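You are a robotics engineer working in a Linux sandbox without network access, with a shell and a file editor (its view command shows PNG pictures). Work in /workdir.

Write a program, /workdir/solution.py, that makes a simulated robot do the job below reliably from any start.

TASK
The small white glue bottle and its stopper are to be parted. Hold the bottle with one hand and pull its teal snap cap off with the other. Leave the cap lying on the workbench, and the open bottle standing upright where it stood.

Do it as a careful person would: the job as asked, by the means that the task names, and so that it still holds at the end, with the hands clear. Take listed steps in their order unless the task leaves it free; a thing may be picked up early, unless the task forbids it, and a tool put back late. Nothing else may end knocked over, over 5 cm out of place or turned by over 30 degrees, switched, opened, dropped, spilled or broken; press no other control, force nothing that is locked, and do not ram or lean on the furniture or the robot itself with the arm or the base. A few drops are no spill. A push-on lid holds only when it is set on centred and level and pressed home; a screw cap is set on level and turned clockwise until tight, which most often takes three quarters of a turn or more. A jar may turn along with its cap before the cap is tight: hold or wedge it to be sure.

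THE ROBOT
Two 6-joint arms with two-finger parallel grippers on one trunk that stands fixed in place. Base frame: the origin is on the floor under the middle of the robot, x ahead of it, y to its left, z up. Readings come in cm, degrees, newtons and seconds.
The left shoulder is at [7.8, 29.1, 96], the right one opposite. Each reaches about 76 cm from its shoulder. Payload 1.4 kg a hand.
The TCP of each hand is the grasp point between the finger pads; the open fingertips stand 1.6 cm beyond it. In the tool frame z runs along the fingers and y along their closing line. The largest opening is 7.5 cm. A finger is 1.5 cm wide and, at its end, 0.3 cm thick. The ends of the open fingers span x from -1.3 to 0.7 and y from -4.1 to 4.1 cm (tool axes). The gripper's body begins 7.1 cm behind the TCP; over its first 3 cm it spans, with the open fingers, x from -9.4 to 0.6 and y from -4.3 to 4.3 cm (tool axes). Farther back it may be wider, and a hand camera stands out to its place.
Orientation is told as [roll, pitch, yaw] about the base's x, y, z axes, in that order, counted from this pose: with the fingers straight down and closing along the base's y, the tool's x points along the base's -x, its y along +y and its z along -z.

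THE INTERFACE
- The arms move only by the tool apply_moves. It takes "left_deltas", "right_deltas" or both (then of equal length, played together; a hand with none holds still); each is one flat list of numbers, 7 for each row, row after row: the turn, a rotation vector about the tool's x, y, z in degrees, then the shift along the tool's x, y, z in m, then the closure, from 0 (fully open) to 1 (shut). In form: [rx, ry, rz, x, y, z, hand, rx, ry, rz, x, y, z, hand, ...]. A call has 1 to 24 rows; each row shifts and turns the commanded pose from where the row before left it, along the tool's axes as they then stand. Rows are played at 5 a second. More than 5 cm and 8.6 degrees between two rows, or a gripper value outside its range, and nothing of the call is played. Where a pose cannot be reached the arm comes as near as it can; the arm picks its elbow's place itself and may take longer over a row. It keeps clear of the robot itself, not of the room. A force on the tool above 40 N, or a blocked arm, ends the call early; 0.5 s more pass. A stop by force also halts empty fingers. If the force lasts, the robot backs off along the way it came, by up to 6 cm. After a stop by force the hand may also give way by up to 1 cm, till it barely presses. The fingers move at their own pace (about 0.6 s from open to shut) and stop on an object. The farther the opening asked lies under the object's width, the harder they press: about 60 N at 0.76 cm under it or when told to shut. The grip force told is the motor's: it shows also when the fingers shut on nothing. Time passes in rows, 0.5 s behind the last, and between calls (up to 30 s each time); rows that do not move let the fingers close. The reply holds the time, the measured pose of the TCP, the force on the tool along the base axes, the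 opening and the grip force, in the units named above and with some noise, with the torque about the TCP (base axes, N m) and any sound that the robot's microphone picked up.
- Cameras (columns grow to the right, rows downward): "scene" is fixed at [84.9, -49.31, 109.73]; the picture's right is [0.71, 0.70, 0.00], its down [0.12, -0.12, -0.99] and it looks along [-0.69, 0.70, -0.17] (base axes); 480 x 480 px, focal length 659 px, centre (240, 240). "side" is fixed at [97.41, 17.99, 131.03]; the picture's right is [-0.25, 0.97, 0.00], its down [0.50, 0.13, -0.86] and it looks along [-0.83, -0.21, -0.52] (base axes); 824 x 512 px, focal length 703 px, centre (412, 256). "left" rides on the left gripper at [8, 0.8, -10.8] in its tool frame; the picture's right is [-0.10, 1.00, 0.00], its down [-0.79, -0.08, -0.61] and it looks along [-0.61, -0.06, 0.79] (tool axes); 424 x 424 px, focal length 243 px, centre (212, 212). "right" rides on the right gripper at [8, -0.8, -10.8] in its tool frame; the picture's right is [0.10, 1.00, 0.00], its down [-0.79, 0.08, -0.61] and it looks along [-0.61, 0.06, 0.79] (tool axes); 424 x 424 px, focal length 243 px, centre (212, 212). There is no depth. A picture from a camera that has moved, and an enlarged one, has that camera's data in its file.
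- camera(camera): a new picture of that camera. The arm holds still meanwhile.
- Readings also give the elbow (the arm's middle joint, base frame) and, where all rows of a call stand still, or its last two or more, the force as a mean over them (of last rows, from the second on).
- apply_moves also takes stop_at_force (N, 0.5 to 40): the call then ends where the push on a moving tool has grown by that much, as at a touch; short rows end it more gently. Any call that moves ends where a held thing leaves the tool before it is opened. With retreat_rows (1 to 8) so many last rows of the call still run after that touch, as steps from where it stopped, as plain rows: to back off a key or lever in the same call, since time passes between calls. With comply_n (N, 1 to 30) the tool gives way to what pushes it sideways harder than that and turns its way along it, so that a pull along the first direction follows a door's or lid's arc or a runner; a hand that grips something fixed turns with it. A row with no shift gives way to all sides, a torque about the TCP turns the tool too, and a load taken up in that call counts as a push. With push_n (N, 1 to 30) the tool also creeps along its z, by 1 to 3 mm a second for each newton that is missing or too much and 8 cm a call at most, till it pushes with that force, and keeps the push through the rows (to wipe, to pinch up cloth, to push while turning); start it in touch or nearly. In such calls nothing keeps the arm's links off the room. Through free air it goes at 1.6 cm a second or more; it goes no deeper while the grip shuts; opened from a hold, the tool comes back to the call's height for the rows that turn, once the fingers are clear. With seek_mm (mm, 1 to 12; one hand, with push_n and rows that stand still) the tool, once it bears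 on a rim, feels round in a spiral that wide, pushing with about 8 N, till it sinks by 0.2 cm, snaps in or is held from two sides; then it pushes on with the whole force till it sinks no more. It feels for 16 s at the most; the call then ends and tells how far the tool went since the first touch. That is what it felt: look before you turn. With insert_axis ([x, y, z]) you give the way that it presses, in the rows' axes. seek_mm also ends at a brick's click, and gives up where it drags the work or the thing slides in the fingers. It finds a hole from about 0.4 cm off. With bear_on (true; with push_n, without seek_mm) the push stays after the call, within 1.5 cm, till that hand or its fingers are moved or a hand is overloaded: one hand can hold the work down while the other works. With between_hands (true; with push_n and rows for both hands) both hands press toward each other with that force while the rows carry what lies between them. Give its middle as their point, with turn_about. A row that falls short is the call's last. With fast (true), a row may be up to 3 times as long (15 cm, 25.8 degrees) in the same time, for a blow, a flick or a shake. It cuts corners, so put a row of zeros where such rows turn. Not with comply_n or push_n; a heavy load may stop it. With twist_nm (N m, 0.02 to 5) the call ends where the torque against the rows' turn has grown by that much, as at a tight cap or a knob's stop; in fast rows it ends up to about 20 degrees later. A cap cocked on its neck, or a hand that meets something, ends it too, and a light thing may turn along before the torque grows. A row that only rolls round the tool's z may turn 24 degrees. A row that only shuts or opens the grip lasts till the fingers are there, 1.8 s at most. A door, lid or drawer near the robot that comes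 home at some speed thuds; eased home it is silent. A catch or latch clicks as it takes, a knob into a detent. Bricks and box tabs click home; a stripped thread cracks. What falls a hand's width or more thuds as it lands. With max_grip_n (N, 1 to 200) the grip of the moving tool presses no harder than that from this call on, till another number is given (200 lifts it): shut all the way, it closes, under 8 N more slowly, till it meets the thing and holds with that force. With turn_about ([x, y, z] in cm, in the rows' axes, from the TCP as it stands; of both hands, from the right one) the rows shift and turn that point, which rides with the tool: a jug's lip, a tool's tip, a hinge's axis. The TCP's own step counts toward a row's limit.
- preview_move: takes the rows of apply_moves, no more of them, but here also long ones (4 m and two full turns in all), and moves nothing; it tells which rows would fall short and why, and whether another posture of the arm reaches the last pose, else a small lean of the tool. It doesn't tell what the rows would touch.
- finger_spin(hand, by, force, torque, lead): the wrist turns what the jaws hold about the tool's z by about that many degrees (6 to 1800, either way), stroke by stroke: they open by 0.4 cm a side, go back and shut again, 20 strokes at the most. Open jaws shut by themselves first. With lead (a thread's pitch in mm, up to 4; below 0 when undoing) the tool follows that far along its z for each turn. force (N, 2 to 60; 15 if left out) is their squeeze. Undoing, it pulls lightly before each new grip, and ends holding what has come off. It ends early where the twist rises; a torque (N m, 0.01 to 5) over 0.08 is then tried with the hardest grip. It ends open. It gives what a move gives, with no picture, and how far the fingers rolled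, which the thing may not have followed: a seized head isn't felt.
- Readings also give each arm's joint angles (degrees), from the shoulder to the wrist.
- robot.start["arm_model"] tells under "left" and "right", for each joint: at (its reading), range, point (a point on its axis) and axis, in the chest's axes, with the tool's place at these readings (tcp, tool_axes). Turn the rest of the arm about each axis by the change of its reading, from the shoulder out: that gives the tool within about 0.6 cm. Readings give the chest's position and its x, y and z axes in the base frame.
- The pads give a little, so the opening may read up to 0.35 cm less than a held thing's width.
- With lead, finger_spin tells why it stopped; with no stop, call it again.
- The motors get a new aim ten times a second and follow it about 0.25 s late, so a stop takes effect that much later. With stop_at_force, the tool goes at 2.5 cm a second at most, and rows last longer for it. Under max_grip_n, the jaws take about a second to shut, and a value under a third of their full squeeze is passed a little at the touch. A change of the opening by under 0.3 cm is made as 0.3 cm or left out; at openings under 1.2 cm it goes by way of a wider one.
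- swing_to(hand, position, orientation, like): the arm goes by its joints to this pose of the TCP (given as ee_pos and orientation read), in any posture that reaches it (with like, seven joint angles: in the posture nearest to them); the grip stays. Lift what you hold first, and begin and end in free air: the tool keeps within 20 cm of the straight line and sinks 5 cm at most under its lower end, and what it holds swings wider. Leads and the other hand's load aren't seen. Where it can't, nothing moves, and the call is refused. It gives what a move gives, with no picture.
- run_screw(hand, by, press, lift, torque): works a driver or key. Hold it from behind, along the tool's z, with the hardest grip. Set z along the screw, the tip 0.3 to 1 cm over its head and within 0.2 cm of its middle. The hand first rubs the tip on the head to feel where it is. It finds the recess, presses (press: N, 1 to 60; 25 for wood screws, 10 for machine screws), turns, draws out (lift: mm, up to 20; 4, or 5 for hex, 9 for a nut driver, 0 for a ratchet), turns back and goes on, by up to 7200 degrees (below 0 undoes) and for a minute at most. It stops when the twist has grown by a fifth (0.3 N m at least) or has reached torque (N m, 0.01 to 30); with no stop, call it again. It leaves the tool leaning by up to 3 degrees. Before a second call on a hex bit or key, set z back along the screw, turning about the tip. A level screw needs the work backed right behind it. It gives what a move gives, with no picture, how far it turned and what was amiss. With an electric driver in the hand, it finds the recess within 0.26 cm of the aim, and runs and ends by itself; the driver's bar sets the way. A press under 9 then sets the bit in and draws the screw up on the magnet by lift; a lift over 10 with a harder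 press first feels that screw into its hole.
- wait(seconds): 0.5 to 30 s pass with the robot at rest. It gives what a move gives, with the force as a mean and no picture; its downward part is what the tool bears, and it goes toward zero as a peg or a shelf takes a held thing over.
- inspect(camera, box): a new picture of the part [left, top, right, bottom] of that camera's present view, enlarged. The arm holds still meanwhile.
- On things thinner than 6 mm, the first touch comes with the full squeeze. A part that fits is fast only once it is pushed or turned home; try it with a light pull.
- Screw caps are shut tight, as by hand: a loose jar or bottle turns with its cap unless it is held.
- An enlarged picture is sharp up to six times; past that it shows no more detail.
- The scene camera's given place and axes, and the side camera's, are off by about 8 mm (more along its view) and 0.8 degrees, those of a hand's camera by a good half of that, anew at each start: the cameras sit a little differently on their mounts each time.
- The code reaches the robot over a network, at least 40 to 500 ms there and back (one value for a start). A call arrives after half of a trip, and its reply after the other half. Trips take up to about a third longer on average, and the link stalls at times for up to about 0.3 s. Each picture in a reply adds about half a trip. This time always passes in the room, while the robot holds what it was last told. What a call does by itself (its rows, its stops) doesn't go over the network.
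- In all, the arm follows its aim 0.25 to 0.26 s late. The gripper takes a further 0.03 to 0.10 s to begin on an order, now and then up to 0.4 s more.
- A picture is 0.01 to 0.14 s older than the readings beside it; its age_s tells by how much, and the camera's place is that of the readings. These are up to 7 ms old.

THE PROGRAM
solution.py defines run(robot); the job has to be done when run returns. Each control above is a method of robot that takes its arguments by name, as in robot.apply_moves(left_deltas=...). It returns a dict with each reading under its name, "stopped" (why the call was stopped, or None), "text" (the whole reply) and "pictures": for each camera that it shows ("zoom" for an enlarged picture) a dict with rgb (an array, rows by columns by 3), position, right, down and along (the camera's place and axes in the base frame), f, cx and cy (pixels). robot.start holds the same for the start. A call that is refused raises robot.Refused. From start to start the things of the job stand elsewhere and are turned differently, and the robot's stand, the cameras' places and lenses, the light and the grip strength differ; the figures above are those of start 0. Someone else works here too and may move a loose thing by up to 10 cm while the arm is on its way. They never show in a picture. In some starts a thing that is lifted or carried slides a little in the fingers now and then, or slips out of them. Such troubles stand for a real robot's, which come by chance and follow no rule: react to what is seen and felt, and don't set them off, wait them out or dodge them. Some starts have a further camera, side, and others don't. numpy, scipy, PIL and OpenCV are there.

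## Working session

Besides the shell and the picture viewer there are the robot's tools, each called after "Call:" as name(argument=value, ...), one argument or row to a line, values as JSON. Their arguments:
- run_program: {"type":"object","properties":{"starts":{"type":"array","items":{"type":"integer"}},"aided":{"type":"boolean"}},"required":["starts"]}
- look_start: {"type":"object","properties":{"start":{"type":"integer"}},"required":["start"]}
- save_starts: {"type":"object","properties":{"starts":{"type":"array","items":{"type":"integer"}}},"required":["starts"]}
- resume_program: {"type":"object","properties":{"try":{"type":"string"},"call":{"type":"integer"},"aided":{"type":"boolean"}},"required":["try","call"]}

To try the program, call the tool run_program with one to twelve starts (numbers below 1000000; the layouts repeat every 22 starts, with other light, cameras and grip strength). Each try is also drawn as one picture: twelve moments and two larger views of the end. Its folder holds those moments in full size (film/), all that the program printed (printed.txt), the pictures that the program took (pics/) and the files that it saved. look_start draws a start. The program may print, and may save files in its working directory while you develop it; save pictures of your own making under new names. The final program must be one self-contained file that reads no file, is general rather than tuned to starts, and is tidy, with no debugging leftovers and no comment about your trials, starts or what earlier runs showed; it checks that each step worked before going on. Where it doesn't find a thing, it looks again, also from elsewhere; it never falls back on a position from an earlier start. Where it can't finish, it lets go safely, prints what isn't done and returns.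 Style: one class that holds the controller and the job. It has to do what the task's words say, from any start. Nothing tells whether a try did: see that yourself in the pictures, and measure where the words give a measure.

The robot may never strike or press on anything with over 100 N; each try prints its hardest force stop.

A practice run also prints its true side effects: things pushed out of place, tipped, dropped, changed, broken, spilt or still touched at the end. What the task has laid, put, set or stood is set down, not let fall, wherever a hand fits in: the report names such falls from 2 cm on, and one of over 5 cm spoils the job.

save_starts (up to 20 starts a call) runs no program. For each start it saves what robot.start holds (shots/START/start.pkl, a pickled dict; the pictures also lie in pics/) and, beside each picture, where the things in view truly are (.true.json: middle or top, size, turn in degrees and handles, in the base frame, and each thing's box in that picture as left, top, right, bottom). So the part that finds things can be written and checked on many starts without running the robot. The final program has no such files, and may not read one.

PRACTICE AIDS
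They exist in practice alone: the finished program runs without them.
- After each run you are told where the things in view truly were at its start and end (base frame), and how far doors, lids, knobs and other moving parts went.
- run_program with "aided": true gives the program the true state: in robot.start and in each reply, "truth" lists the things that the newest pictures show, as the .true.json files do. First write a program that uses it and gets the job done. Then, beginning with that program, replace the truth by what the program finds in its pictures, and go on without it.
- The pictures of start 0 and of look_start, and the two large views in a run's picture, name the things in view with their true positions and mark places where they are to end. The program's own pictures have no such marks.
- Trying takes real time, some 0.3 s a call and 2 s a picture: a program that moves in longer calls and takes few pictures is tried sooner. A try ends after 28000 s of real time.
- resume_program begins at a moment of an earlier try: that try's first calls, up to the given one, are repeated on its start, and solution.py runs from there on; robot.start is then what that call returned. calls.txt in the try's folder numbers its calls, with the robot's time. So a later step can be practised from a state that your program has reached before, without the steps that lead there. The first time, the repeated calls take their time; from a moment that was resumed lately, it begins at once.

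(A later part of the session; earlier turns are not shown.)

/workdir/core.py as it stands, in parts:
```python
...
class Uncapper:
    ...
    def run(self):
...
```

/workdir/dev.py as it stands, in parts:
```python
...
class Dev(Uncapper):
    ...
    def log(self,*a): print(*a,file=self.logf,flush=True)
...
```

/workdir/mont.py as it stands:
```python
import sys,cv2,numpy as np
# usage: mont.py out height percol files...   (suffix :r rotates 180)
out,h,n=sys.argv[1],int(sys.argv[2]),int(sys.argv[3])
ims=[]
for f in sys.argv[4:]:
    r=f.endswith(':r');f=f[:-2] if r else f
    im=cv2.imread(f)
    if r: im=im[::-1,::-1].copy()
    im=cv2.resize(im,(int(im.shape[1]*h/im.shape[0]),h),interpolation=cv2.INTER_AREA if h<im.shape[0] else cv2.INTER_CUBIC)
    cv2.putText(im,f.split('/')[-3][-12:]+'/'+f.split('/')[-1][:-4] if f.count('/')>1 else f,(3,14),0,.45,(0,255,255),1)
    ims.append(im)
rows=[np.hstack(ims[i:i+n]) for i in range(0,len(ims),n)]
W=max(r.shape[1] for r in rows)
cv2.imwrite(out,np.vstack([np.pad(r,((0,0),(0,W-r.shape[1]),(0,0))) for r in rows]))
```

```bash
cd /workdir && python mont.py pics/a.png 400 4 runs/014_start12/fit_2[0-4]_*.jpg runs/014_start12/fit_3[6-9]_*.jpg runs/014_start12/fit_4[0-2]_*.jpg; ls runs/014_start12 runs/014_start12/film; cat runs/014_start12/log.txt | cut -c1-200 | sed -n 150,260p
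```

```text
runs/014_start12:
calls.txt
film
film.png
fit_01_scene.jpg
fit_02_scene.jpg
fit_05_right.jpg
fit_07_right.jpg
fit_08_right.jpg
fit_09_right.jpg
fit_10_right.jpg
fit_11_right.jpg
fit_14_left.jpg
fit_15_left.jpg
fit_16_left.jpg
fit_17_left.jpg
fit_18_left.jpg
fit_19_left.jpg
fit_20_left.jpg
fit_21_right.jpg
fit_22_right.jpg
fit_23_right.jpg
fit_24_right.jpg
fit_25_scene.jpg
fit_26_scene.jpg
fit_27_right.jpg
fit_30_left.jpg
fit_31_left.jpg
fit_32_left.jpg
fit_33_left.jpg
fit_34_left.jpg
fit_35_left.jpg
fit_36_right.jpg
fit_37_right.jpg
fit_38_right.jpg
fit_39_right.jpg
fit_40_right.jpg
fit_41_right.jpg
fit_42_right.jpg
fit_43_right.jpg
fit_44_right.jpg
fit_45_right.jpg
log.txt
pics
printed.txt
solution.py
state.pkl

runs/014_start12/film:
00_0s.png
01_12s.png
02_39s.png
03_57s.png
04_79s.png
05_99s.png
06_128s.png
07_142s.png
08_176s.png
09_208s.png
10_261s.png
11_292s.png
mv r t134 [ 47.48 -12.21  88.06] lag [-0.41  0.21  0.81] [1.  0.6 0.3] F [-0.4, -1.6, 1.6] gap 7.51 0.0 q5 -18.1 
  placed [-0.34  0.13  0.69]
FIT 27 right ('0.87', array([56.28, -8.19, 81.06]), 'd', array([-1.66, -0.22,  3.19]), array([ 0.2, -1.1]), 'teal 0.43 0.36 -0.00')
EDGE (np.float64(3.899999999999686), np.float64(-0.0))
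== way_to_edge
  -> [0. 0. 0.]
mv r t138 [ 38.28 -29.96  99.3 ] lag [-0.09  0.31  0.24] [0.9 0.3 1. ] F [-1.7, 0.8, -0.5] gap 7.51 0.1 q5 56.2 
  placed [ 0.33  0.1  -0.57]
== free_spot right
  -> [ 56.38 -22.19  80.8 ]
== grasp left bottle -40.0 2.2 20
mv l t142 [49.7  -1.06 88.09] lag [-0.11  0.11  0.13] [-0.2  0.4  0.3] F [-2.3, 1.6, 1.4] gap 7.51 0.1 q5 -39.9 
  placed [ 0.17 -0.07  0.22]
FIT 30 left ('0.72', array([ 58.4 , -11.13,  75.34]), 'd', array([ 0.61, -2.94, -2.54]), array([1.9, 1.5]), 'teal 0.32 0.32 -0.11')
FIT 31 left ('0.63', array([ 57.38, -10.24,  75.65]), 'd', array([-0.43, -2.03, -2.23]), array([1.7, 1.7]), 'teal 0.24 0.13 -0.09')
FIT 32 left ('0.78', array([ 58.55, -11.25,  75.31]), 'd', array([ 1.29, -0.86, -0.34]), array([1.4, 1.8]), 'teal 0.34 0.33 -0.12')
mv l t144 [49.71 -1.06 88.09] lag [-0.1   0.11  0.13] [-0.2  0.4  0.3] F [-1.5, 1.2, 1.4] gap 7.51 0.1 q5 -39.9 
mv l t146 [54.24 -7.13 81.35] lag [0.04 0.2  0.18] [0.3 0.1 0. ] F [-1.9, 2.5, 3.7] gap 7.51 0.1 q5 -76.6 
  placed [0.14 0.08 0.05]
FIT 33 left ('0.74', array([ 59.66, -11.34,  77.46]), 'd', array([0.91, 0.04, 2.14]), array([-0.8,  3.2]), 'teal 0.28 0.25 -0.09')
mv l t148 [57.15 -9.28 82.63] lag [-0.1   0.06  0.5 ] [-0.3 -0.4 -0. ] F [-5.1, 3.7, 5.1] gap 7.51 0.1 q5 -73.3 
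mv l t149 [57.31 -9.22 82.32] lag [-0.07 -0.02  0.5 ] [-0.5 -0.5 -0. ] F [-2.2, 1.7, 1.7] gap 7.51 0.0 q5 -72.6 
  placed [ 0.02 -0.08  0.01]
FIT 34 left ('0.78', array([ 59.19, -10.15,  77.46]), 'd', array([-0.38,  1.03,  0.01]), array([0.1, 1.3]), 'teal 0.31 0.29 -0.05')
mv l t151 [58.81 -9.8  82.38] lag [-0.08 -0.1   0.83] [-0.7 -0.5  0.1] F [-5.3, 4.1, 3.8] gap 7.51 0.0 q5 -66.2 
mv l t152 [58.79 -9.73 81.72] lag [-0.1  -0.11  0.5 ] [-0.6 -0.2  0.2] F [-4.2, 2.7, 3.2] gap 7.51 0.1 q5 -66.2 
mv l t154 [58.79 -9.73 81.73] lag [-0.13 -0.11  0.18] [-0.5  0.1  0.1] F [-2.5, -0.3, 1.0] gap 7.51 0.0 q5 -66.2 
mv l t155 [58.8  -9.71 81.76] lag [-0.14 -0.1  -0.12] [-0.3  0.3  0.2] F [0.6, -0.9, -0.8] gap 7.51 0.2 q5 -66.2 
  placed [-0.01  0.01 -0.29]
FIT 35 left ('0.85', array([ 58.88, -10.01,  77.67]), 'd', array([-0.17,  0.14,  0.21]), array([1.6, 1.2]), 'teal 0.30 0.26 -0.06')
mv l t156 [58.59 -9.65 80.35] lag [-0.11 -0.11  0.36] [ 0.  -0.3 -0. ] F [-1.9, 1.2, 1.3] gap 7.51 0.0 q5 -66.8 
mv l t158 [58.58 -9.62 79.99] lag [-0.1  -0.1   0.48] [ 0.  -0.2 -0.1] F [-4.2, 2.7, 3.7] gap 7.51 0.0 q5 -66.7 
  placed [0.02 0.02 0.12]
mv l t162 [58.6  -9.64 79.83] lag [-0.08 -0.12  0.32] [-0.1 -0.  -0. ] F [-1.4, 1.1, 2.4] gap 2.61 17.6 q5 -66.7 
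== grasp right cap 65.0 8.2 20
mv r t166 [ 51.01 -18.13  90.8 ] lag [-0.73  0.49  0.2 ] [0.6 1.2 0.6] F [-2.8, 1.4, 0.7] gap 7.51 0.0 q5 -8.7 
  placed [-0.64  0.22 -0.09]
FIT 36 right ('0.68', array([56.54, -9.1 , 80.46]), 'd', array([ 0.06, -0.9 , -0.61]), array([-2.2, -0.9]), 'teal 0.47 -0.07 -0.06')
mv r t169 [ 51.32 -18.11  91.01] lag [-0.42  0.51  0.41] [0.3 0.5 0.8] F [0.0, -0.4, 0.4] gap 3.51 0.1 q5 -8.0 
mv r t170 [ 53.54 -14.85  88.58] lag [-0.57  0.33  0.52] [0.5 0.4 1.1] F [-1.9, -1.0, 1.0] gap 3.51 0.1 q5 -24.9 
mv r t172 [ 53.59 -14.74  88.25] lag [-0.68  0.26  0.31] [0.5 0.6 0.9] F [-2.7, -1.7, 0.0] gap 3.51 0.1 q5 -24.9 
mv r t173 [ 53.8  -14.73  88.52] lag [-0.57  0.2   0.36] [0.4 0.4 0.8] F [-3.0, -2.1, 0.2] gap 3.51 0.2 q5 -24.8 
  placed [ 0.11 -0.06  0.05]
FIT 37 right ('0.81', array([56.14, -9.19, 80.28]), 'd', array([-0.56, -0.1 , -0.19]), array([-4. , -0.9]), 'teal 0.45 -0.06 -0.06')
mv r t175 [ 54.34 -12.12  88.58] lag [-0.54  0.12  0.61] [0.6 0.4 0.7] F [-6.1, -1.7, 2.6] gap 3.51 0.1 q5 -30.0 
mv r t176 [ 54.43 -12.03  88.57] lag [-0.41  0.14  0.86] [ 0.7 -0.1  0.7] F [-5.3, -1.4, 2.2] gap 3.51 0.1 q5 -30.6 
mv r t177 [ 54.47 -12.01  88.55] lag [-0.25  0.18  1.09] [ 0.8 -0.7  0.7] F [-4.5, -1.3, 2.3] gap 3.51 0.0 q5 -30.5 
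mv r t178 [ 54.48 -12.02  88.54] lag [-0.07  0.21  1.3 ] [ 0.8 -1.1  0.8] F [-2.1, -1.1, 3.3] gap 3.51 0.2 q5 -30.0 
  placed [0.18 0.03 0.22]
FIT 38 right ('0.93', array([56.54, -8.66, 80.34]), 'd', array([0.22, 0.51, 0.05]), array([-6. , -1.2]), 'teal 0.40 -0.06 -0.06')
mv r t180 [55.55 -9.59 88.61] lag [ 0.01 -0.1   1.45] [ 0.5 -1.6  0.3] F [-3.1, -4.1, 3.1] gap 3.51 0.0 q5 -34.1 
mv r t181 [55.59 -9.46 88.57] lag [ 0.13 -0.27  1.56] [ 0.6 -2.  -0.1] F [-3.4, -2.7, 4.1] gap 3.51 0.1 q5 -34.6 
mv r t182 [55.62 -9.35 88.58] lag [ 0.28 -0.33  1.68] [ 0.6 -2.1 -0.4] F [-3.5, -3.0, 2.8] gap 3.49 0.2 q5 -34.0 
mv r t184 [55.63 -9.34 88.57] lag [ 0.44 -0.38  1.79] [ 0.7 -2.3 -0.6] F [-2.6, -3.6, 3.6] gap 3.49 0.1 q5 -34.0 
  placed [ 0.16 -0.05  0.11]
FIT 39 right ('0.90', array([57.16, -7.56, 80.34]), 'd', array([ 0.59,  0.98, -0.01]), array([-6.4, -2.5]), 'teal 0.42 -0.06 -0.06')
mv r t185 [55.99 -8.4  88.44] lag [ 0.4  -0.41  1.79] [ 0.7 -2.1 -0.4] F [-4.2, -4.1, 3.8] gap 3.49 0.0 q5 -36.4 
  placed [-0.04 -0.02  0.01]
FIT 40 right ('0.90', array([56.99, -7.81, 80.18]), 'd', array([-0.12, -0.19, -0.15]), array([-5.8, -1.8]), 'teal 0.44 -0.06 -0.06')
  placed [0.04 0.13 0.14]
mv r t189 [56.06 -8.08 88.28] lag [ 0.47 -0.09  1.63] [ 0.3 -2.4 -0.6] F [0.4, -1.7, 2.3] gap 1.22 18.2 q5 -36.7 
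== pull
mv l t191 [59.06 -8.98 79.62] lag [ 2.22 -0.75  6.35] [-5.9 -8.7  0.9] F [-3.9, 3.8, 8.1] gap 2.61 17.3 q5 -66.7 
mv r t191 [56.08 -8.1  88.41] lag [-0.3  -0.41 -0.57] [-0.6  2.  -1.3] F [-0.2, -1.6, -0.2] gap 1.22 19.0 q5 -36.9 
mv l t193 [59.07 -8.95 79.53] lag [ 3.17 -1.38  8.65] [ -8.2 -12.1   0.9] F [-3.3, 3.9, 9.4] gap 2.61 17.1 q5 -66.7 
mv r t193 [56.12 -8.09 88.51] lag [-0.7  -0.58 -2.06] [-1.2  4.9 -1.9] F [1.3, -2.1, -2.3] gap 1.22 19.2 q5 -37.1 
mv l t194 [59.04 -8.89 79.35] lag [ 4.18 -2.06 10.79] [-10.3 -15.3   0.9] F [-3.9, 5.0, 11.8] gap 2.59 22.6 q5 -66.4 
mv r t194 [56.16 -8.11 88.62] lag [-1.04 -0.77 -3.56] [-1.9  7.6 -2.3] F [1.9, -0.9, -4.4] gap 1.22 18.9 q5 -37.4 
mv l t196 [59.05 -8.87 79.24] lag [ 5.34 -2.86 12.93] [-12.8 -18.9   0.9] F [-5.6, 3.5, 13.2] gap 2.59 22.8 q5 -66.6 
mv r t196 [56.18 -8.09 88.74] lag [-1.33 -0.91 -5.06] [-2.5 10.5 -2.8] F [1.4, -1.3, -6.1] gap 1.22 21.2 q5 -37.4 
mv l t197 [59.07 -8.85 79.16] lag [ 6.61 -3.72 15.02] [-15.  -22.3   0.9] F [-3.1, 2.9, 15.6] gap 2.59 28.7 q5 -66.5 
mv r t197 [56.24 -8.11 88.87] lag [-1.52 -1.08 -6.56] [-3.1 13.4 -3.3] F [2.2, -1.0, -12.2] gap 1.21 28.0 q5 -37.5 
mv l t199 [59.06 -8.8  79.09] lag [ 7.95 -4.62 17.01] [-17.3 -25.8   0.9] F [-2.6, 3.0, 15.5] gap 2.59 29.0 q5 -66.5 
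mv r t199 [56.25 -8.12 88.93] lag [-1.69 -1.22 -8.14] [-3.5 16.2 -3.9] F [2.5, -1.3, -9.7] gap 1.21 28.5 q5 -38.1 
mv l t201 [59.01 -8.73 78.78] lag [ 9.33 -5.57 18.67] [-19.4 -29.    0.8] F [-2.9, 3.3, 18.5] gap 2.59 34.7 q5 -66.4 
mv r t201 [56.33 -8.15 89.03] lag [-1.72 -1.36 -9.68] [-4.  19.  -4.5] F [1.9, -1.3, -12.2] gap 1.21 34.1 q5 -38.1 
mv l t202 [59.21 -8.62 78.71] lag [10.17 -5.91 19.4 ] [-20.3 -30.5   1.2] F [-0.3, 0.9, 18.4] gap 2.57 33.8 q5 -66.1  heard:pop
mv r t202 [ 57.77  -6.4  100.53] lag [-0.33  0.29  0.17] [0.4 1.5 0. ] F [-0.5, 0.3, 0.0] gap 1.21 34.2 q5 -50.4  heard:pop
mv l t205 [58.81 -9.12 79.76] lag [0.47 0.18 1.5 ] [-1.5 -2.1  0.7] F [-3.8, 3.1, 3.1] gap 2.57 34.3 q5 -67.6 
mv r t205 [56.73 -7.29 94.26] lag [-0.86  0.7   0.61] [0.8 0.  1.8] F [-4.1, -0.2, 0.2] gap 1.19 33.7 q5 -20.2 
== lay_cap
mv r t208 [ 56.32 -22.3   86.66] lag [-0.31  0.79  0.51] [0.6 0.1 1.5] F [5.3, 0.5, 0.5] gap 1.19 33.2 q5 35.6 
mv r t210 [ 55.37 -22.47  85.35] lag [-0.71  0.7  -0.91] [0.  2.3 1.5] F [2.6, 1.5, -2.2] gap 1.19 33.4 q5 34.3 
  placed [-0.4  -0.09 -1.42]
== touch_down right
mv r t211 [ 55.62 -22.5   85.11] lag [-0.46  0.67 -0.45] [0.1 1.5 1.3] F [8.5, 2.8, 0.1] gap 1.19 33.8 q5 32.7 
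mv r t212 [ 55.61 -22.51  84.71] lag [-0.47  0.66 -0.15] [0.1 1.2 1.3] F [4.6, 1.4, -0.5] gap 1.19 33.6 q5 31.4 
mv r t213 [ 55.69 -22.51  84.34] lag [-0.39  0.66  0.18] [0.1 0.8 1.3] F [3.2, 0.9, 0.8] gap 1.19 33.6 q5 30.0 
mv r t214 [ 55.77 -22.48  84.02] lag [-0.31  0.69  0.56] [0.2 0.3 1.3] F [0.5, 0.7, 1.2] gap 1.19 33.5 q5 28.7 
mv r t216 [ 55.84 -22.47  83.55] lag [-0.24  0.7   0.79] [ 0.3 -0.   1.3] F [0.2, -0.7, 1.1] gap 1.19 33.7 q5 27.3 
mv r t217 [ 55.83 -22.48  82.79] lag [-0.25  0.69  0.73] [0.2 0.1 1.3] F [0.0, 0.1, 1.4] gap 1.19 33.8 q5 26.2 
mv r t218 [ 55.86 -22.45  82.16] lag [-0.22  0.72  0.8 ] [0.2 0.1 1.3] F [0.2, 1.0, 2.1] gap 1.19 33.2 q5 25.0 
mv r t219 [ 55.82 -22.47  81.38] lag [-0.26  0.7   0.72] [0.2 0.1 1.2] F [-1.8, -0.2, 1.9] gap 1.19 33.5 q5 23.7 
mv r t220 [ 55.86 -22.46  80.72] lag [-0.22  0.71  0.76] [ 0.3 -0.   1.2] F [1.7, 0.3, 2.2] gap 1.19 33.5 q5 22.5 
mv r t222 [ 55.85 -22.43  80.7 ] lag [-0.23  0.74  1.44] [0.3 0.  1.3] F [0.5, 0.1, 5.3] gap 1.19 33.2 q5 22.4 
mv r t223 [ 55.86 -22.46  80.59] lag [-0.22  0.71  2.03] [0.3 0.  1.2] F [-2.3, 0.2, 8.3] gap 1.19 33.6 q5 22.2 
mv r t224 [ 55.88 -22.47  80.53] lag [-0.2   0.7   2.67] [0.3 0.  1.2] F [-0.4, 0.2, 11.2] gap 1.19 33.4 q5 22.1 
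mv r t225 [ 55.85 -22.43  80.67] lag [-0.23  0.74  1.41] [0.3 0.  1.2] F [-1.4, 0.4, 6.1] gap 1.19 33.4 q5 22.3 
mv r t227 [ 55.92 -22.46  80.6 ] lag [-1.15  0.55  1.34] [0.1 1.5 1.2] F [-7.6, -1.3, 5.4] gap 1.19 33.6 q5 25.1 
mv r t228 [ 56.   -22.63  80.57] lag [-1.07  0.38  1.31] [-0.4  1.5  1. ] F [-8.2, -1.1, 6.2] gap 2.18 0.0 q5 25.4 
mv r t230 [ 56.28 -22.61  82.28] lag [-0.79  0.4  -0.98] [-0.2  1.8  1. ] F [7.4, 1.7, -2.8] gap 2.18 0.0 q5 29.3 
== release right
mv r t232 [ 56.28 -22.52  82.37] lag [-0.79  0.49 -0.89] [-0.2  1.8  1.1] F [-1.8, -0.1, -1.0] gap 3.38 0.1 q5 29.4 
mv r t233 [ 53.89 -22.96  85.71] lag [-0.21  0.58 -0.46] [-0.1  1.   1.1] F [5.4, 0.9, -0.7] gap 3.38 0.1 q5 30.4 
  placed [0.58 0.08 0.43]
mv r t235 [ 50.23 -23.59  94.54] lag [-0.33  0.47 -0.2 ] [0.2 1.4 1.1] F [3.5, 1.3, 0.7] gap 3.38 0.1 q5 23.4 
  placed [-0.11 -0.11  0.26]
== release left
mv l t237 [58.74 -9.21 79.33] lag [0.4  0.09 1.07] [-0.9 -1.3  0.4] F [-1.6, 0.6, 2.2] gap 7.49 0.1 q5 -66.4 
mv l t238 [56.22 -7.22 80.94] lag [ 0.09  0.17 -0.74] [0.4 0.5 0.3] F [3.2, -2.4, -2.8] gap 7.49 0.0 q5 -70.1 
  placed [-0.31  0.09 -1.81]
```

View /workdir/pics/a.png

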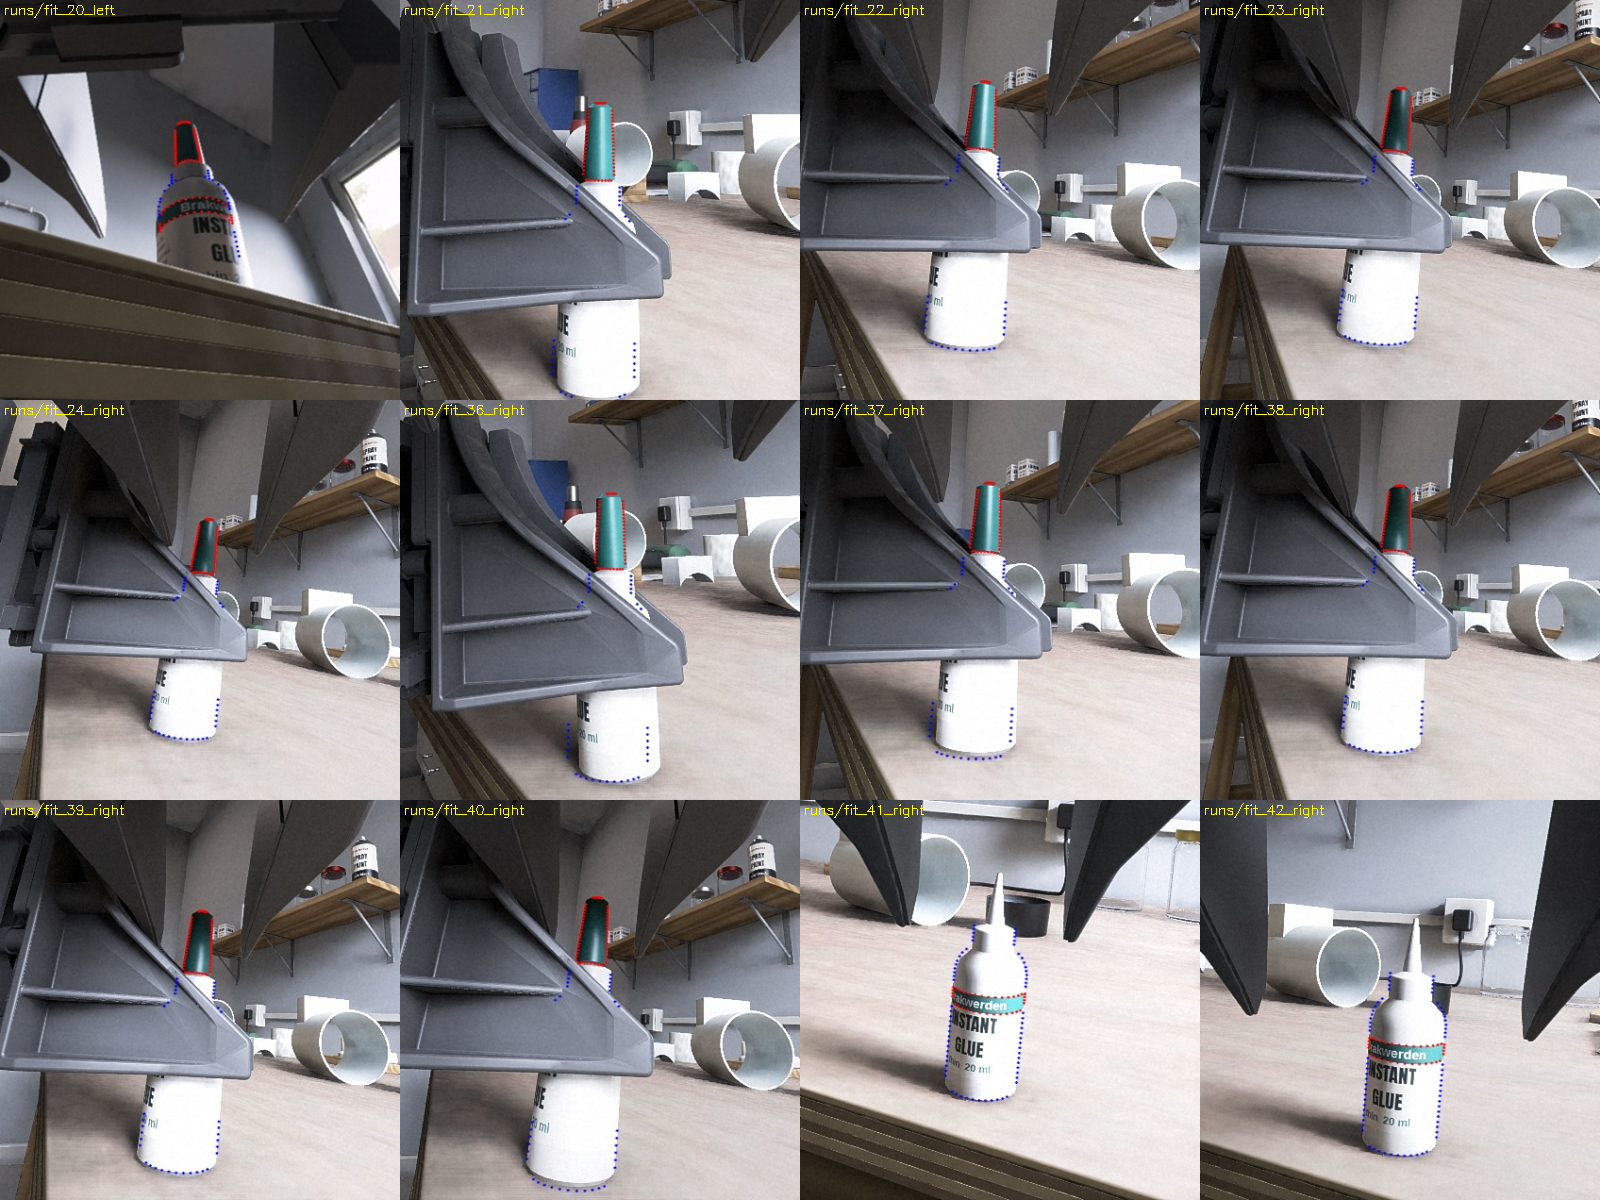

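```bash
cd /workdir && cat clr.py; python - <<'E'
from PIL import Image
for n in ('05_99s','08_176s'):
    print(Image.open(f'runs/014_start12/film/{n}.png').size)
E
python mont.py pics/a.png 800 2 runs/014_start12/film/05_99s.png runs/014_start12/film/08_176s.png runs/014_start12/fit_23_right.jpg runs/014_start12/fit_24_right.jpg
```

```text
import numpy as np
from scipy.spatial import cKDTree
from kin import *
poly=np.array([(0.6,1.45),(-0.5,1.6),(-3.1,-1.2),(-5,-3.1),(-6.5,-4),(-9.2,-4.8),(-9.2,-6.5),(1,-6.5),(1,-5)])
import cv2
def finger(step=.3):
    pts=[]
    for a,b in zip(poly,np.roll(poly,-1,0)):
        n=int(np.linalg.norm(b-a)/step)+1
        for f in np.arange(n)/n:
            x,z=a+(b-a)*f;t=np.interp(z,[-6.5,-4.7,-1,1.6],[2.1,2,.7,.3])
            for y in np.linspace(0,t,int(t/step)+2):pts.append((x,y,z))
    for x in np.arange(-9,1,step*1.5):
        for z in np.arange(-6.5,1.6,step*1.5):
            if cv2.pointPolygonTest(poly.astype(np.float32),(float(x),float(z)),False)>0:
                pts+=[(x,0,z),(x,np.interp(z,[-6.5,-4.7,-1,1.6],[2.1,2,.7,.3]),z)]
    return np.array(pts)
F=finger()
def box(x,y,z,s=.8):
    g=np.stack(np.meshgrid(*[np.linspace(a,b,int((b-a)/s)+2) for a,b in(x,y,z)]),-1).reshape(-1,3);return g
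a=np.linspace(0,6.28,20)
BODY=np.vstack([box((-9.4,.6),(-4.3,4.3),(-9,-6.3)),box((-9.4,-7),(-1.6,1.6),(-11,-9)),
  [(-4.4+2.9*np.cos(t),2.9*np.sin(t),z) for t in a for z in np.arange(-19,-9,1)],box((-14,-7),(-3,3),(-20,-14),1.5)])
CAM=np.vstack([box((7.4,10.2),(-1.9,1.9),(-13.4,-10.6)),box((-1.5,8),(-.9,.9),(-12.4,-11.6))])
def hand(gap):
    return np.vstack([F+[0,gap/2,0],(F+[0,gap/2,0])*[1,-1,1],BODY,CAM])
def place(pts,head,th,z,short):
    R=pose(head,th);h=np.array([np.cos(np.radians(head)),np.sin(np.radians(head)),0])
    return pts@R.T+[0,0,z]-h*short
if __name__=='__main__':
  HA=hand(2.8)
  for zA,sA in((2.2,.5),(3.,.5)):
    print('zA',zA,'short',sA)
    for thA in(50,60,70,80,90):
        A=place(HA,0,thA,zA,sA);T=cKDTree(A)
        cam=place(CAM,0,thA,zA,sA);low=cam[cam[:,2]<.3]
        s='thA %d cam bottom %.1f nearest low h %.1f | '%(thA,cam[:,2].min(),low[:,0].max() if len(low) else 0)
        print(s)
        for thB in(50,60,70,80,90):
            o=[]
            for d in(60,75,90,105,120,135,150,165,180):
                o.append(min(T.query(place(hand(g),d,thB,8.1,.5))[0].min() for g in(1.2,3.2)))
            print('    thB',thB,np.round(o,1))
(640, 400)
(640, 400)
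```

View /workdir/pics/a.png

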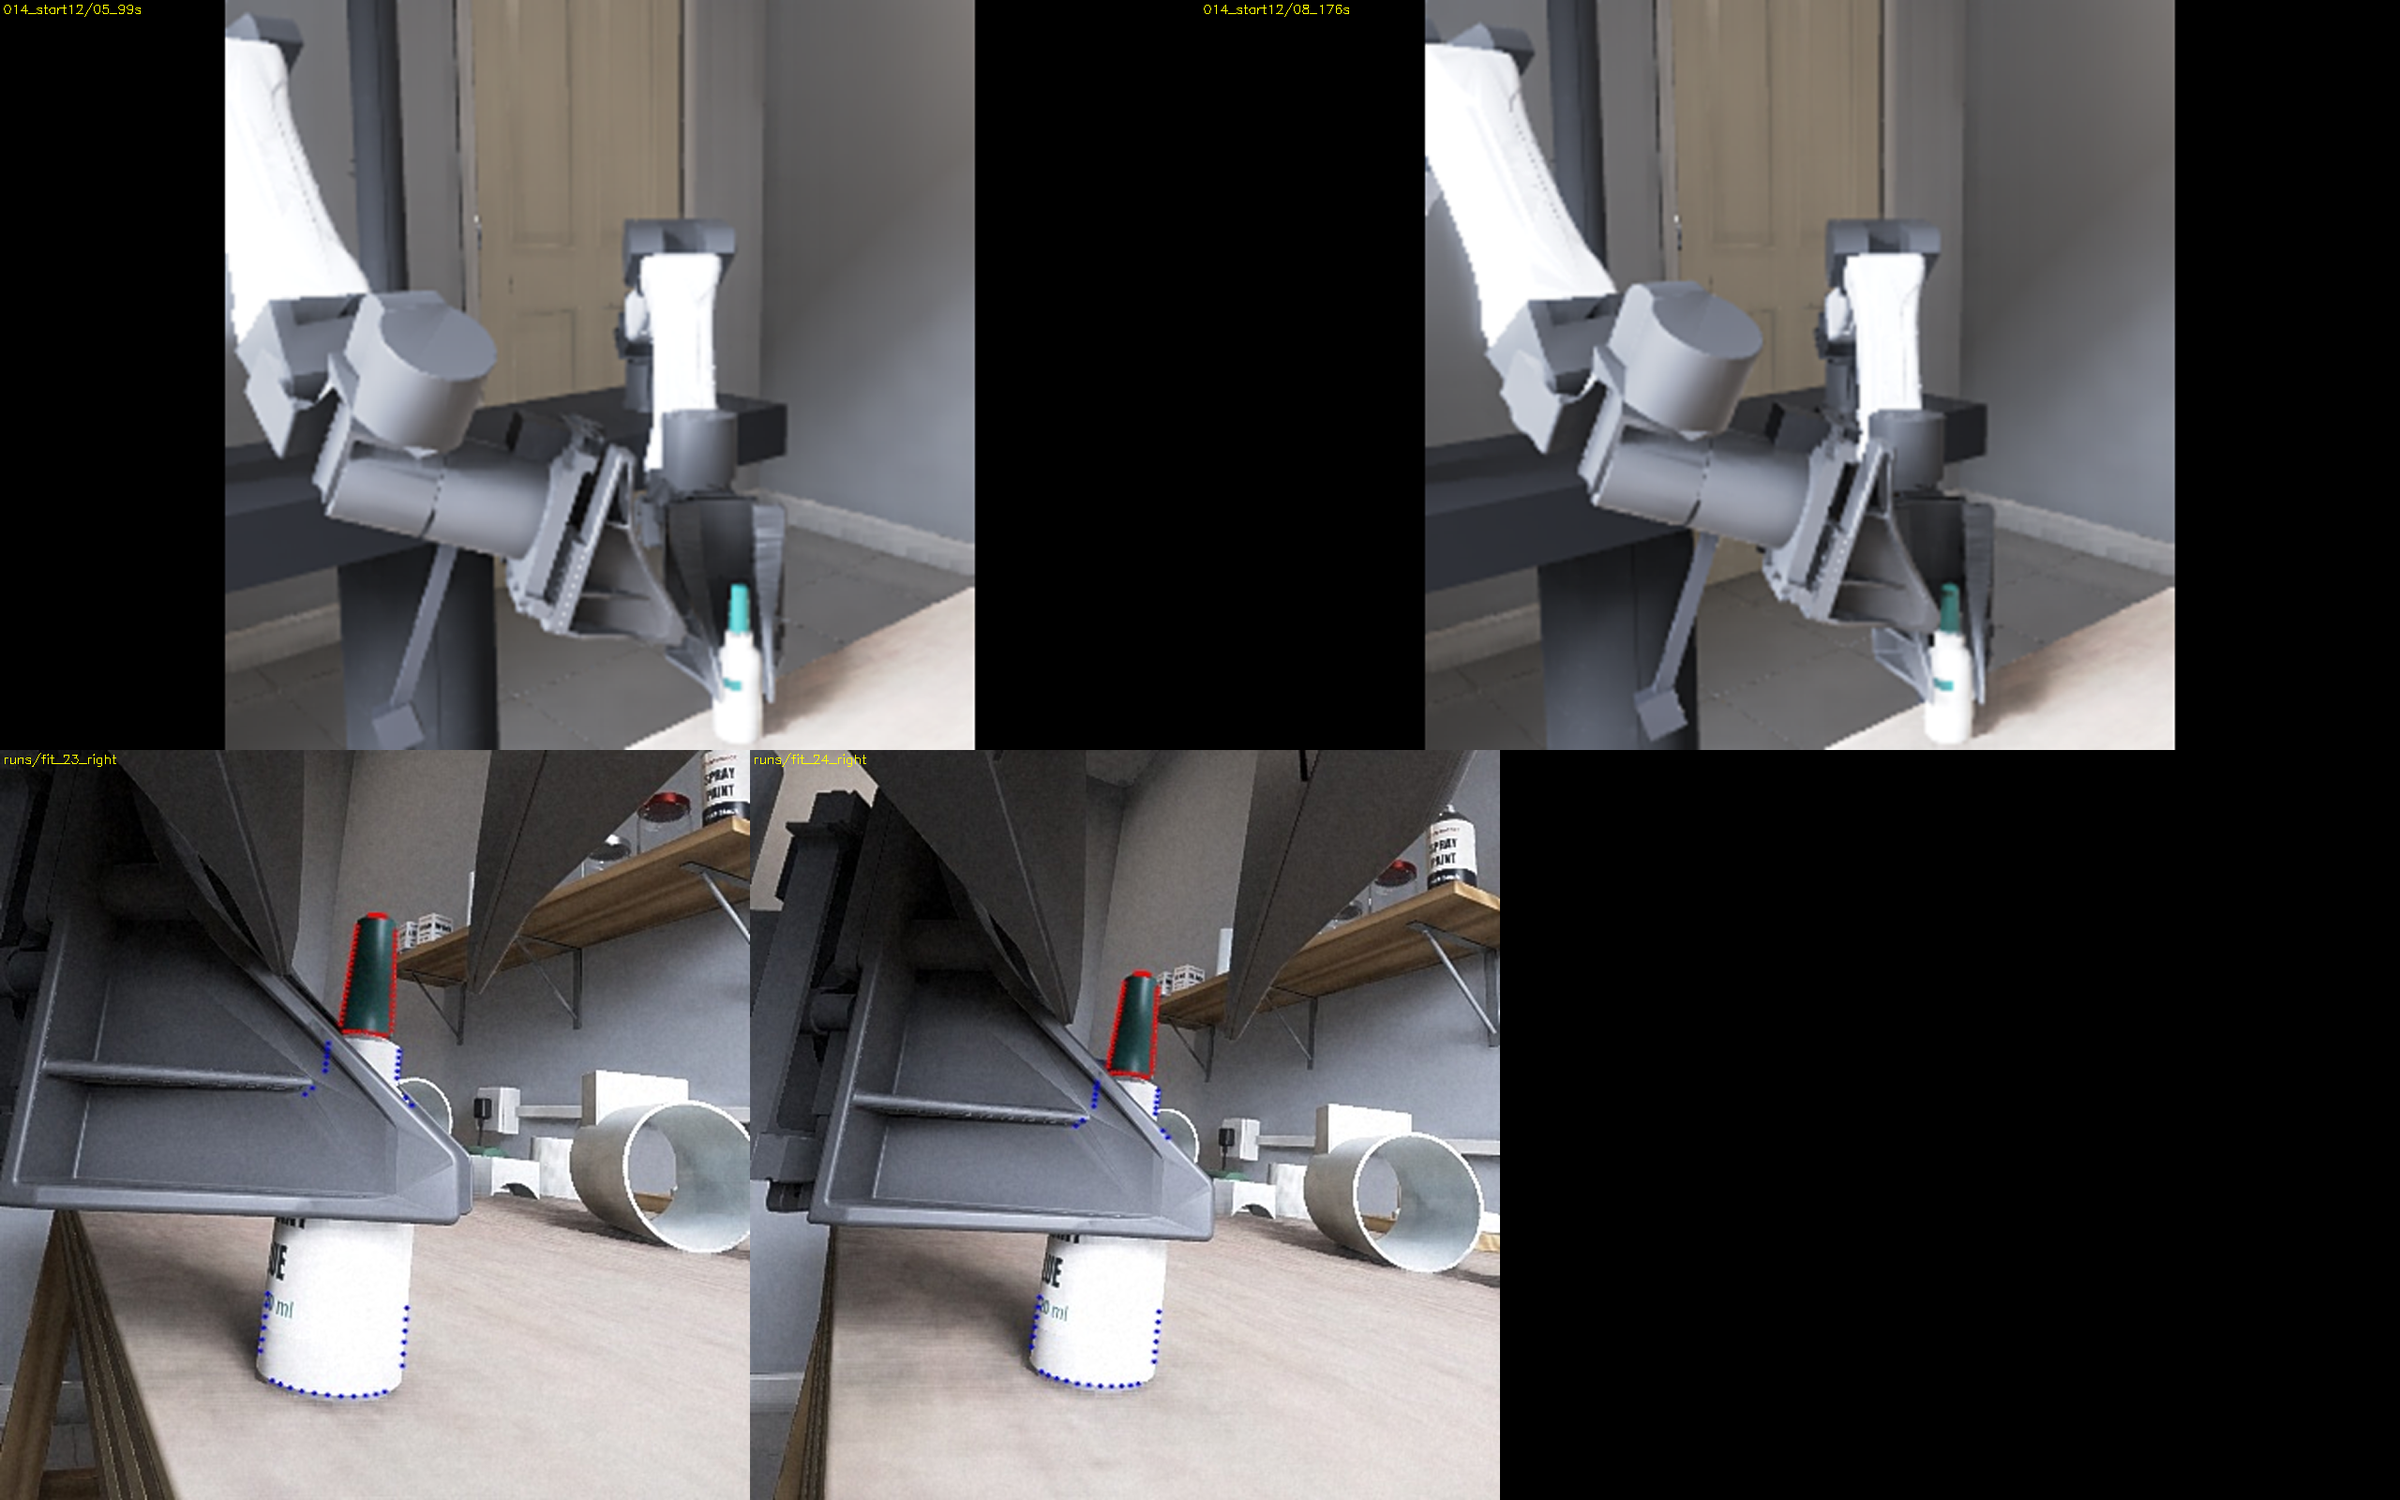

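```bash
cd /workdir && python - <<'E'
import re,glob,subprocess
fs=[]
for s in (5,6,7,8,9,10,11,12,13,14,15,17):
    L=open(f'runs/014_start{s}/log.txt').read().split('\n')
    i=[k for k,l in enumerate(L) if l.startswith('== grasp') and ' cap ' in l][0]
    fits=[l for l in L[i:] if l.startswith('FIT')][:3]
    n=int(fits[2].split()[1]);h=fits[2].split()[2]
    fs.append(f'runs/014_start{s}/fit_{n:02d}_{h}.jpg')
    j=[k for k,l in enumerate(L) if l.startswith('== grasp') and ' 2.2 ' in l][0]
    print(s,[l for l in L if l.startswith('EDGE')][:2])
    for l in L[j:i]:
        if l.startswith('FIT'):print('   ',re.sub(r'array|[\(\)\']','',l)[:110])
    print('   ',L[i-1][:150])
subprocess.run(['python','mont.py','pics/a.png','400','4']+fs)
E
```

```text
5 ['EDGE (np.float64(9.599999999999767), np.float64(0.0))', 'EDGE (np.float64(3.7999999999996845), np.float64(0.0))']
    FIT 14 left 0.72, [ 61.72, -12.37,  78.44], d, [ 0.93, -1.49,  0.67], [ 0.3, -2.3], teal 0.28 0.33 -0.12
    FIT 15 left 0.74, [ 62.4 , -12.43,  79.03], d, [ 0.62, -0.19,  0.59], [-0.4, -3.7], teal 0.25 0.31 -0.12
    FIT 16 left 0.77, [ 62.03, -12.14,  78.99], d, [-0.41,  0.35, -0.04], [-0.9, -3.1], teal 0.23 0.30 -0.08
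    FIT 17 left 0.83, [ 62.3 , -12.35,  79.23], d, [ 0.07, -0.07,  0.24], [-3.1, -1.5], teal 0.25 0.29 -0.08
    mv l t71 [ 61.85 -12.16  81.51] lag [ 0.03 -0.05  0.19] [ 0.2  0.1 -0. ] F [-1.2, 0.7, 1.0] gap 2.66 17.0 q5 -59.7 
6 ['EDGE (np.float64(2.699999999999669), np.float64(-0.0))', 'EDGE (np.float64(2.3999999999996646), np.float64(0.0))']
    FIT 8 left 0.81, [61.38, -1.87, 78.23], d, [-0.33, -1.25,  0.16], [1., 1.], teal 0.39 0.43 -0.02
    FIT 9 left 0.76, [60.52, -0.87, 78.8 ], d, [-0.85,  1.01,  0.57], [1.1, 1.2], teal 0.33 0.36 0.01
    FIT 10 left 0.76, [60.53, -0.61, 78.87], d, [-0.01,  0.29,  0.07], [0.8, 1.5], teal 0.32 0.32 0.03
    FIT 11 left 0.89, [60.48, -0.61, 78.93], d, [-0.15,  0.08,  0.06], [-0.3,  2.4], teal 0.27 0.30 0.02
    mv l t41 [60.15 -0.22 81.19] lag [0.1  0.07 0.26] [ 0.2 -0.1 -0.1] F [-2.2, 1.5, 3.3] gap 2.7 16.6 q5 -77.2 
7 ['EDGE (np.float64(9.399999999999764), np.float64(-0.0))', 'EDGE (np.float64(3.4999999999996803), np.float64(-0.0))']
    FIT 14 left 0.74, [ 66.63, -10.31,  79.3 ], d, [ 1.5 , -0.78,  1.4 ], [-1.7, -2.1], teal 0.34 0.35 -0.15
    FIT 15 left 0.75, [66.04, -9.77, 79.28], d, [-0.62,  0.46, -0.03], [-2. , -3.1], teal 0.28 0.33 -0.15
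    FIT 16 left 0.74, [ 66.46, -10.16,  79.52], d, [ 0.38, -0.38,  0.24], [-2.5, -2.9], teal 0.25 0.32 -0.09
    FIT 17 left 0.89, [ 66.62, -10.39,  79.65], d, [-0.05, -0.05,  0.12], [-4.9, -1. ], teal 0.24 0.31 -0.14
    mv l t66 [ 66.01 -10.19  81.75] lag [ 0.12  0.1  -0.22] [0.1 0.2 0.2] F [0.2, -0.9, 0.5] gap 2.68 15.7 q5 -54.9 
8 ['EDGE (np.float64(3.2999999999996774), np.float64(0.0))', 'EDGE (np.float64(2.7999999999996703), np.float64(-0.0))']
    FIT 8 right 0.94, [55.01,  5.64, 80.17], d, [0.14, 1.33, 2.21], [ 2.7, -1.9], teal 0.46 0.41 -0.00
    FIT 9 right 0.95, [54.48,  5.42, 79.91], d, [-0.6 , -0.3 , -0.26], [ 1.9, -2.9], teal 0.44 0.40 -0.02
    FIT 10 right 0.92, [54.52,  5.25, 79.83], d, [ 0.01, -0.23, -0.08], [ 1.5, -3.5], teal 0.47 0.33 -0.04
    FIT 11 right 0.95, [54.77,  5.35, 79.87], d, [0.18, 0.05, 0.03], [ 0.8, -4.1], teal 0.42 0.32 -0.06
    mv r t38 [54.4   4.95 81.86] lag [ 0.07 -0.01  0.14] [-0.   0.   0.2] F [-1.0, -1.1, 0.6] gap 2.72 16.0 q5 -81.9 
9 ['EDGE (np.float64(9.79999999999977), np.float64(0.0))', 'EDGE (np.float64(2.999999999999673), np.float64(0.0))']
    FIT 14 right 0.99, [61.32,  0.31, 76.94], d, [ 0.35, -0.4 , -1.05], [1.2, 2.5], teal 0.44 0.38 -0.02
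    FIT 15 right 0.92, [61.07, -0.23, 76.8 ], d, [-0.12, -0.43, -0.16], [2.6, 3.6], teal 0.39 0.28 -0.02
    FIT 16 right 0.79, [61.09, -0.16, 76.82], d, [-0.02,  0.03,  0.03], [2.2, 3.3], teal 0.37 0.18 -0.07
    FIT 17 right 0.82, [61.53,  0.21, 77.23], d, [0.35, 0.3 , 0.42], [1.1, 2.4], teal 0.39 0.15 -0.15
    FIT 18 right 0.83, [61.77,  0.48, 77.42], d, [0.2 , 0.18, 0.2 ], [0.6, 1.4], teal 0.39 0.21 -0.17
    mv r t66 [61.23  0.27 79.46] lag [0.05 0.02 0.38] [ 0.1 -0.5 -0. ] F [1.2, -0.4, -0.1] gap 2.73 16.9 q5 -71.1 
10 ['EDGE (np.float64(9.599999999999767), np.float64(-0.0))', 'EDGE (np.float64(3.399999999999679), np.float64(-0.0))']
    FIT 18 left 0.74, [61.67, -6.22, 78.27], d, [ 0.17,  0.44, -0.25], [ 1.1, -0.8], teal 0.34 0.31 -0.16
    FIT 19 left 0.95, [61.1 , -5.83, 78.28], d, [-0.49,  0.37,  0.  ], [ 2. , -0.9], teal 0.24 0.29 -0.18
    FIT 20 left 0.90, [61.1 , -5.95, 78.27], d, [-0.04, -0.09, -0.01], [ 1.5, -0.6], teal 0.26 0.26 -0.19
    FIT 21 left 0.95, [61.13, -5.87, 78.23], d, [-0.01,  0.1 , -0.03], [ 1. , -0.5], teal 0.28 0.25 -0.15
    mv l t70 [60.71 -5.62 80.34] lag [ 0.12 -0.06  0.38] [-0.2 -0.3  0. ] F [-0.9, 0.1, 2.5] gap 2.7 16.5 q5 -67.0 
11 ['EDGE (np.float64(9.699999999999768), np.float64(0.0))', 'EDGE (np.float64(2.999999999999673), np.float64(-0.0))']
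    FIT 14 left 0.81, [ 54.71, -13.82,  81.13], d, [ 0.65, -1.56,  4.64], [-0.4, -1.1], teal 0.20 0.33 -0.07
    FIT 15 left 0.78, [ 54.62, -13.85,  81.12], d, [ 0.66, -1.55,  4.63], [ 0.7, -0.7], teal 0.18 0.16 -0.05
    FIT 16 left 0.82, [ 54.68, -13.79,  81.13], d, [-0.  , -0.01,  0.01], [-0.7, -0.8], teal 0.29 0.36 -0.06
    FIT 17 left 0.80, [ 54.1 , -13.6 ,  80.98], d, [-0.64,  0.34, -0.16], [-1.4,  0.9], teal 0.26 0.32 -0.06
    FIT 18 left 0.74, [ 54.02, -13.58,  80.79], d, [-0.13,  0.07, -0.19], [-1.9,  1.6], teal 0.28 0.27 -0.05
    FIT 19 left 0.93, [ 53.9 , -13.57,  80.53], d, [-0.17, -0.  , -0.26], [-2.5,  1.4], teal 0.29 0.28 -0.03
    mv l t74 [ 53.43 -13.35  82.68] lag [-0.07 -0.04  0.14] [ 0.1  0.  -0. ] F [1.1, -0.2, -0.5] gap 2.72 15.8 q5 -72.9 
12 ['EDGE (np.float64(9.699999999999768), np.float64(-0.0))', 'EDGE (np.float64(3.5999999999996817), np.float64(-0.0))']
    FIT 14 left 0.74, [ 58.07, -11.93,  75.29], d, [ 0.9 , -4.03, -2.51], [1.5, 1.8], teal 0.32 0.31 -0.10
    FIT 15 left 0.66, [ 59.14, -12.95,  75.52], d, [ 1.97, -5.12, -2.29], [1.4, 1.1], teal 0.24 0.02 -0.09
    FIT 16 left 0.73, [ 58.08, -11.9 ,  75.29], d, [-0.96,  1.2 , -0.23], [1.2, 1.7], teal 0.34 0.34 -0.11
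    FIT 17 left 0.74, [ 58.99, -11.29,  77.21], d, [0.85, 0.66, 1.91], [0.6, 2.2], teal 0.29 0.25 -0.08
    FIT 18 left 0.72, [ 58.93, -10.67,  77.55], d, [-0.08,  0.57,  0.34], [0.2, 1.6], teal 0.29 0.29 -0.05
    FIT 19 left 0.86, [ 58.58, -10.29,  77.7 ], d, [-0.2 ,  0.33,  0.15], [1.9, 1.1], teal 0.29 0.28 -0.06
    FIT 20 left 0.88, [ 58.53, -10.27,  77.54], d, [-0.07,  0.02, -0.16], [1.7, 1.2], teal 0.30 0.28 -0.05
    mv l t89 [58.29 -9.93 79.9 ] lag [ 0.03 -0.11  0.52] [-0.4 -0.3  0.1] F [-1.7, 1.0, 2.4] gap 2.63 16.3 q5 -67.2 
13 ['EDGE (np.float64(4.699999999999697), np.float64(-0.0))', 'EDGE (np.float64(4.299999999999692), np.float64(0.0))']
    FIT 8 left 0.78, [67.95, -5.48, 78.36], d, [-0.92, -0.27, -0.29], [-0.6, -3.4], teal 0.37 0.40 -0.07
    FIT 9 left 0.81, [67.32, -5.19, 78.48], d, [-0.58,  0.29,  0.13], [-0.1, -3.5], teal 0.30 0.34 -0.06
    FIT 10 left 0.88, [67.37, -5.24, 78.5 ], d, [ 0.01, -0.01,  0.01], [-0.5, -3. ], teal 0.32 0.31 -0.00
    FIT 11 left 0.76, [67.39, -5.41, 78.55], d, [-0.02, -0.12,  0.05], [-1.1, -2.4], teal 0.31 0.31 -0.02
    mv l t29 [67.07 -5.2  80.74] lag [0.11 0.18 0.09] [ 0.2 -0.2  0.1] F [-0.7, -0.1, 1.2] gap 2.71 16.1 q5 -54.5 
14 ['EDGE (np.float64(9.09999999999976), np.float64(-0.0))', 'EDGE (np.float64(4.399999999999693), np.float64(-0.0))']
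    FIT 14 left 0.74, [ 62.44, -18.16,  79.29], d, [-0.96, -1.02,  1.26], [-0.6, -1.4], teal 0.32 0.34 -0.05
    FIT 15 left 0.77, [ 61.79, -17.52,  79.42], d, [-0.65,  0.59,  0.14], [-0.7, -2. ], teal 0.28 0.29 -0.05
    FIT 16 left 0.86, [ 61.87, -17.35,  79.35], d, [ 0.04,  0.17, -0.08], [-1., -2.], teal 0.29 0.24 -0.03
    FIT 17 left 0.94, [ 61.63, -17.  ,  79.02], d, [-0.25,  0.29, -0.34], [-1.3, -2.7], teal 0.30 0.17 -0.01
    FIT 18 left 0.86, [ 61.84, -17.24,  79.22], d, [ 0.2 , -0.18,  0.2 ], [-1.3, -2. ], teal 0.31 0.24 -0.03
    mv l t79 [ 61.21 -16.85  80.58] lag [-0.24 -0.02 -0.96] [0.8 0.3 0.1] F [7.0, -5.4, -0.6] gap 2.7 16.1 q5 -48.7 
15 ['EDGE (np.float64(9.699999999999768), np.float64(-0.0))', 'EDGE (np.float64(3.399999999999679), np.float64(-0.0))']
    FIT 14 left 0.78, [ 61.38, -17.55,  78.16], d, [ 1.91, -0.61,  0.5 ], [ 1.8, -0.7], teal 0.34 0.37 -0.07
    FIT 15 left 0.76, [ 62.31, -18.19,  78.84], d, [ 0.93, -0.64,  0.67], [ 1.8, -0.6], teal 0.27 0.34 -0.07
    FIT 16 left 0.80, [ 61.85, -17.89,  78.89], d, [-0.58,  0.42,  0.06], [0.4, 0.7], teal 0.25 0.32 -0.05
    FIT 17 left 0.95, [ 61.49, -17.99,  78.93], d, [-0.37, -0.01,  0.03], [0.2, 1.8], teal 0.24 0.31 -0.06
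    FIT 18 left 0.93, [ 61.52, -18.12,  79.08], d, [ 0.01, -0.12,  0.15], [0. , 1.9], teal 0.24 0.31 -0.06
    mv l t76 [ 61.08 -17.72  80.79] lag [-0.13  0.17 -0.76] [0.4 0.7 0.1] F [-5.0, 3.7, 2.8] gap 2.71 15.9 q5 -50.2 
17 ['EDGE (np.float64(8.599999999999753), np.float64(-0.0))', 'EDGE (np.float64(3.7999999999996845), np.float64(0.0))']
    FIT 14 right 0.88, [66.46,  3.8 , 79.66], d, [0.32, 2.41, 2.8 ], [-1.6,  0.2], teal 0.42 0.37 0.00
    FIT 15 right 0.96, [65.8 ,  3.06, 79.56], d, [-0.57, -0.69, -0.1 ], [-0.6,  0.8], teal 0.41 0.37 -0.03
    FIT 16 right 0.89, [65.64,  3.14, 79.33], d, [-0.16,  0.06, -0.23], [-0.6,  0.7], teal 0.39 0.34 -0.08
    FIT 17 right 0.82, [65.85,  3.31, 79.39], d, [0.16, 0.12, 0.06], [-1.3, -0. ], teal 0.31 0.30 -0.08
    mv r t65 [65.51  3.05 81.73] lag [0.04 0.11 0.67] [ 0.2 -0.4 -0. ] F [-2.4, -1.4, 1.7] gap 2.7 16.9 q5 -62.6 
```

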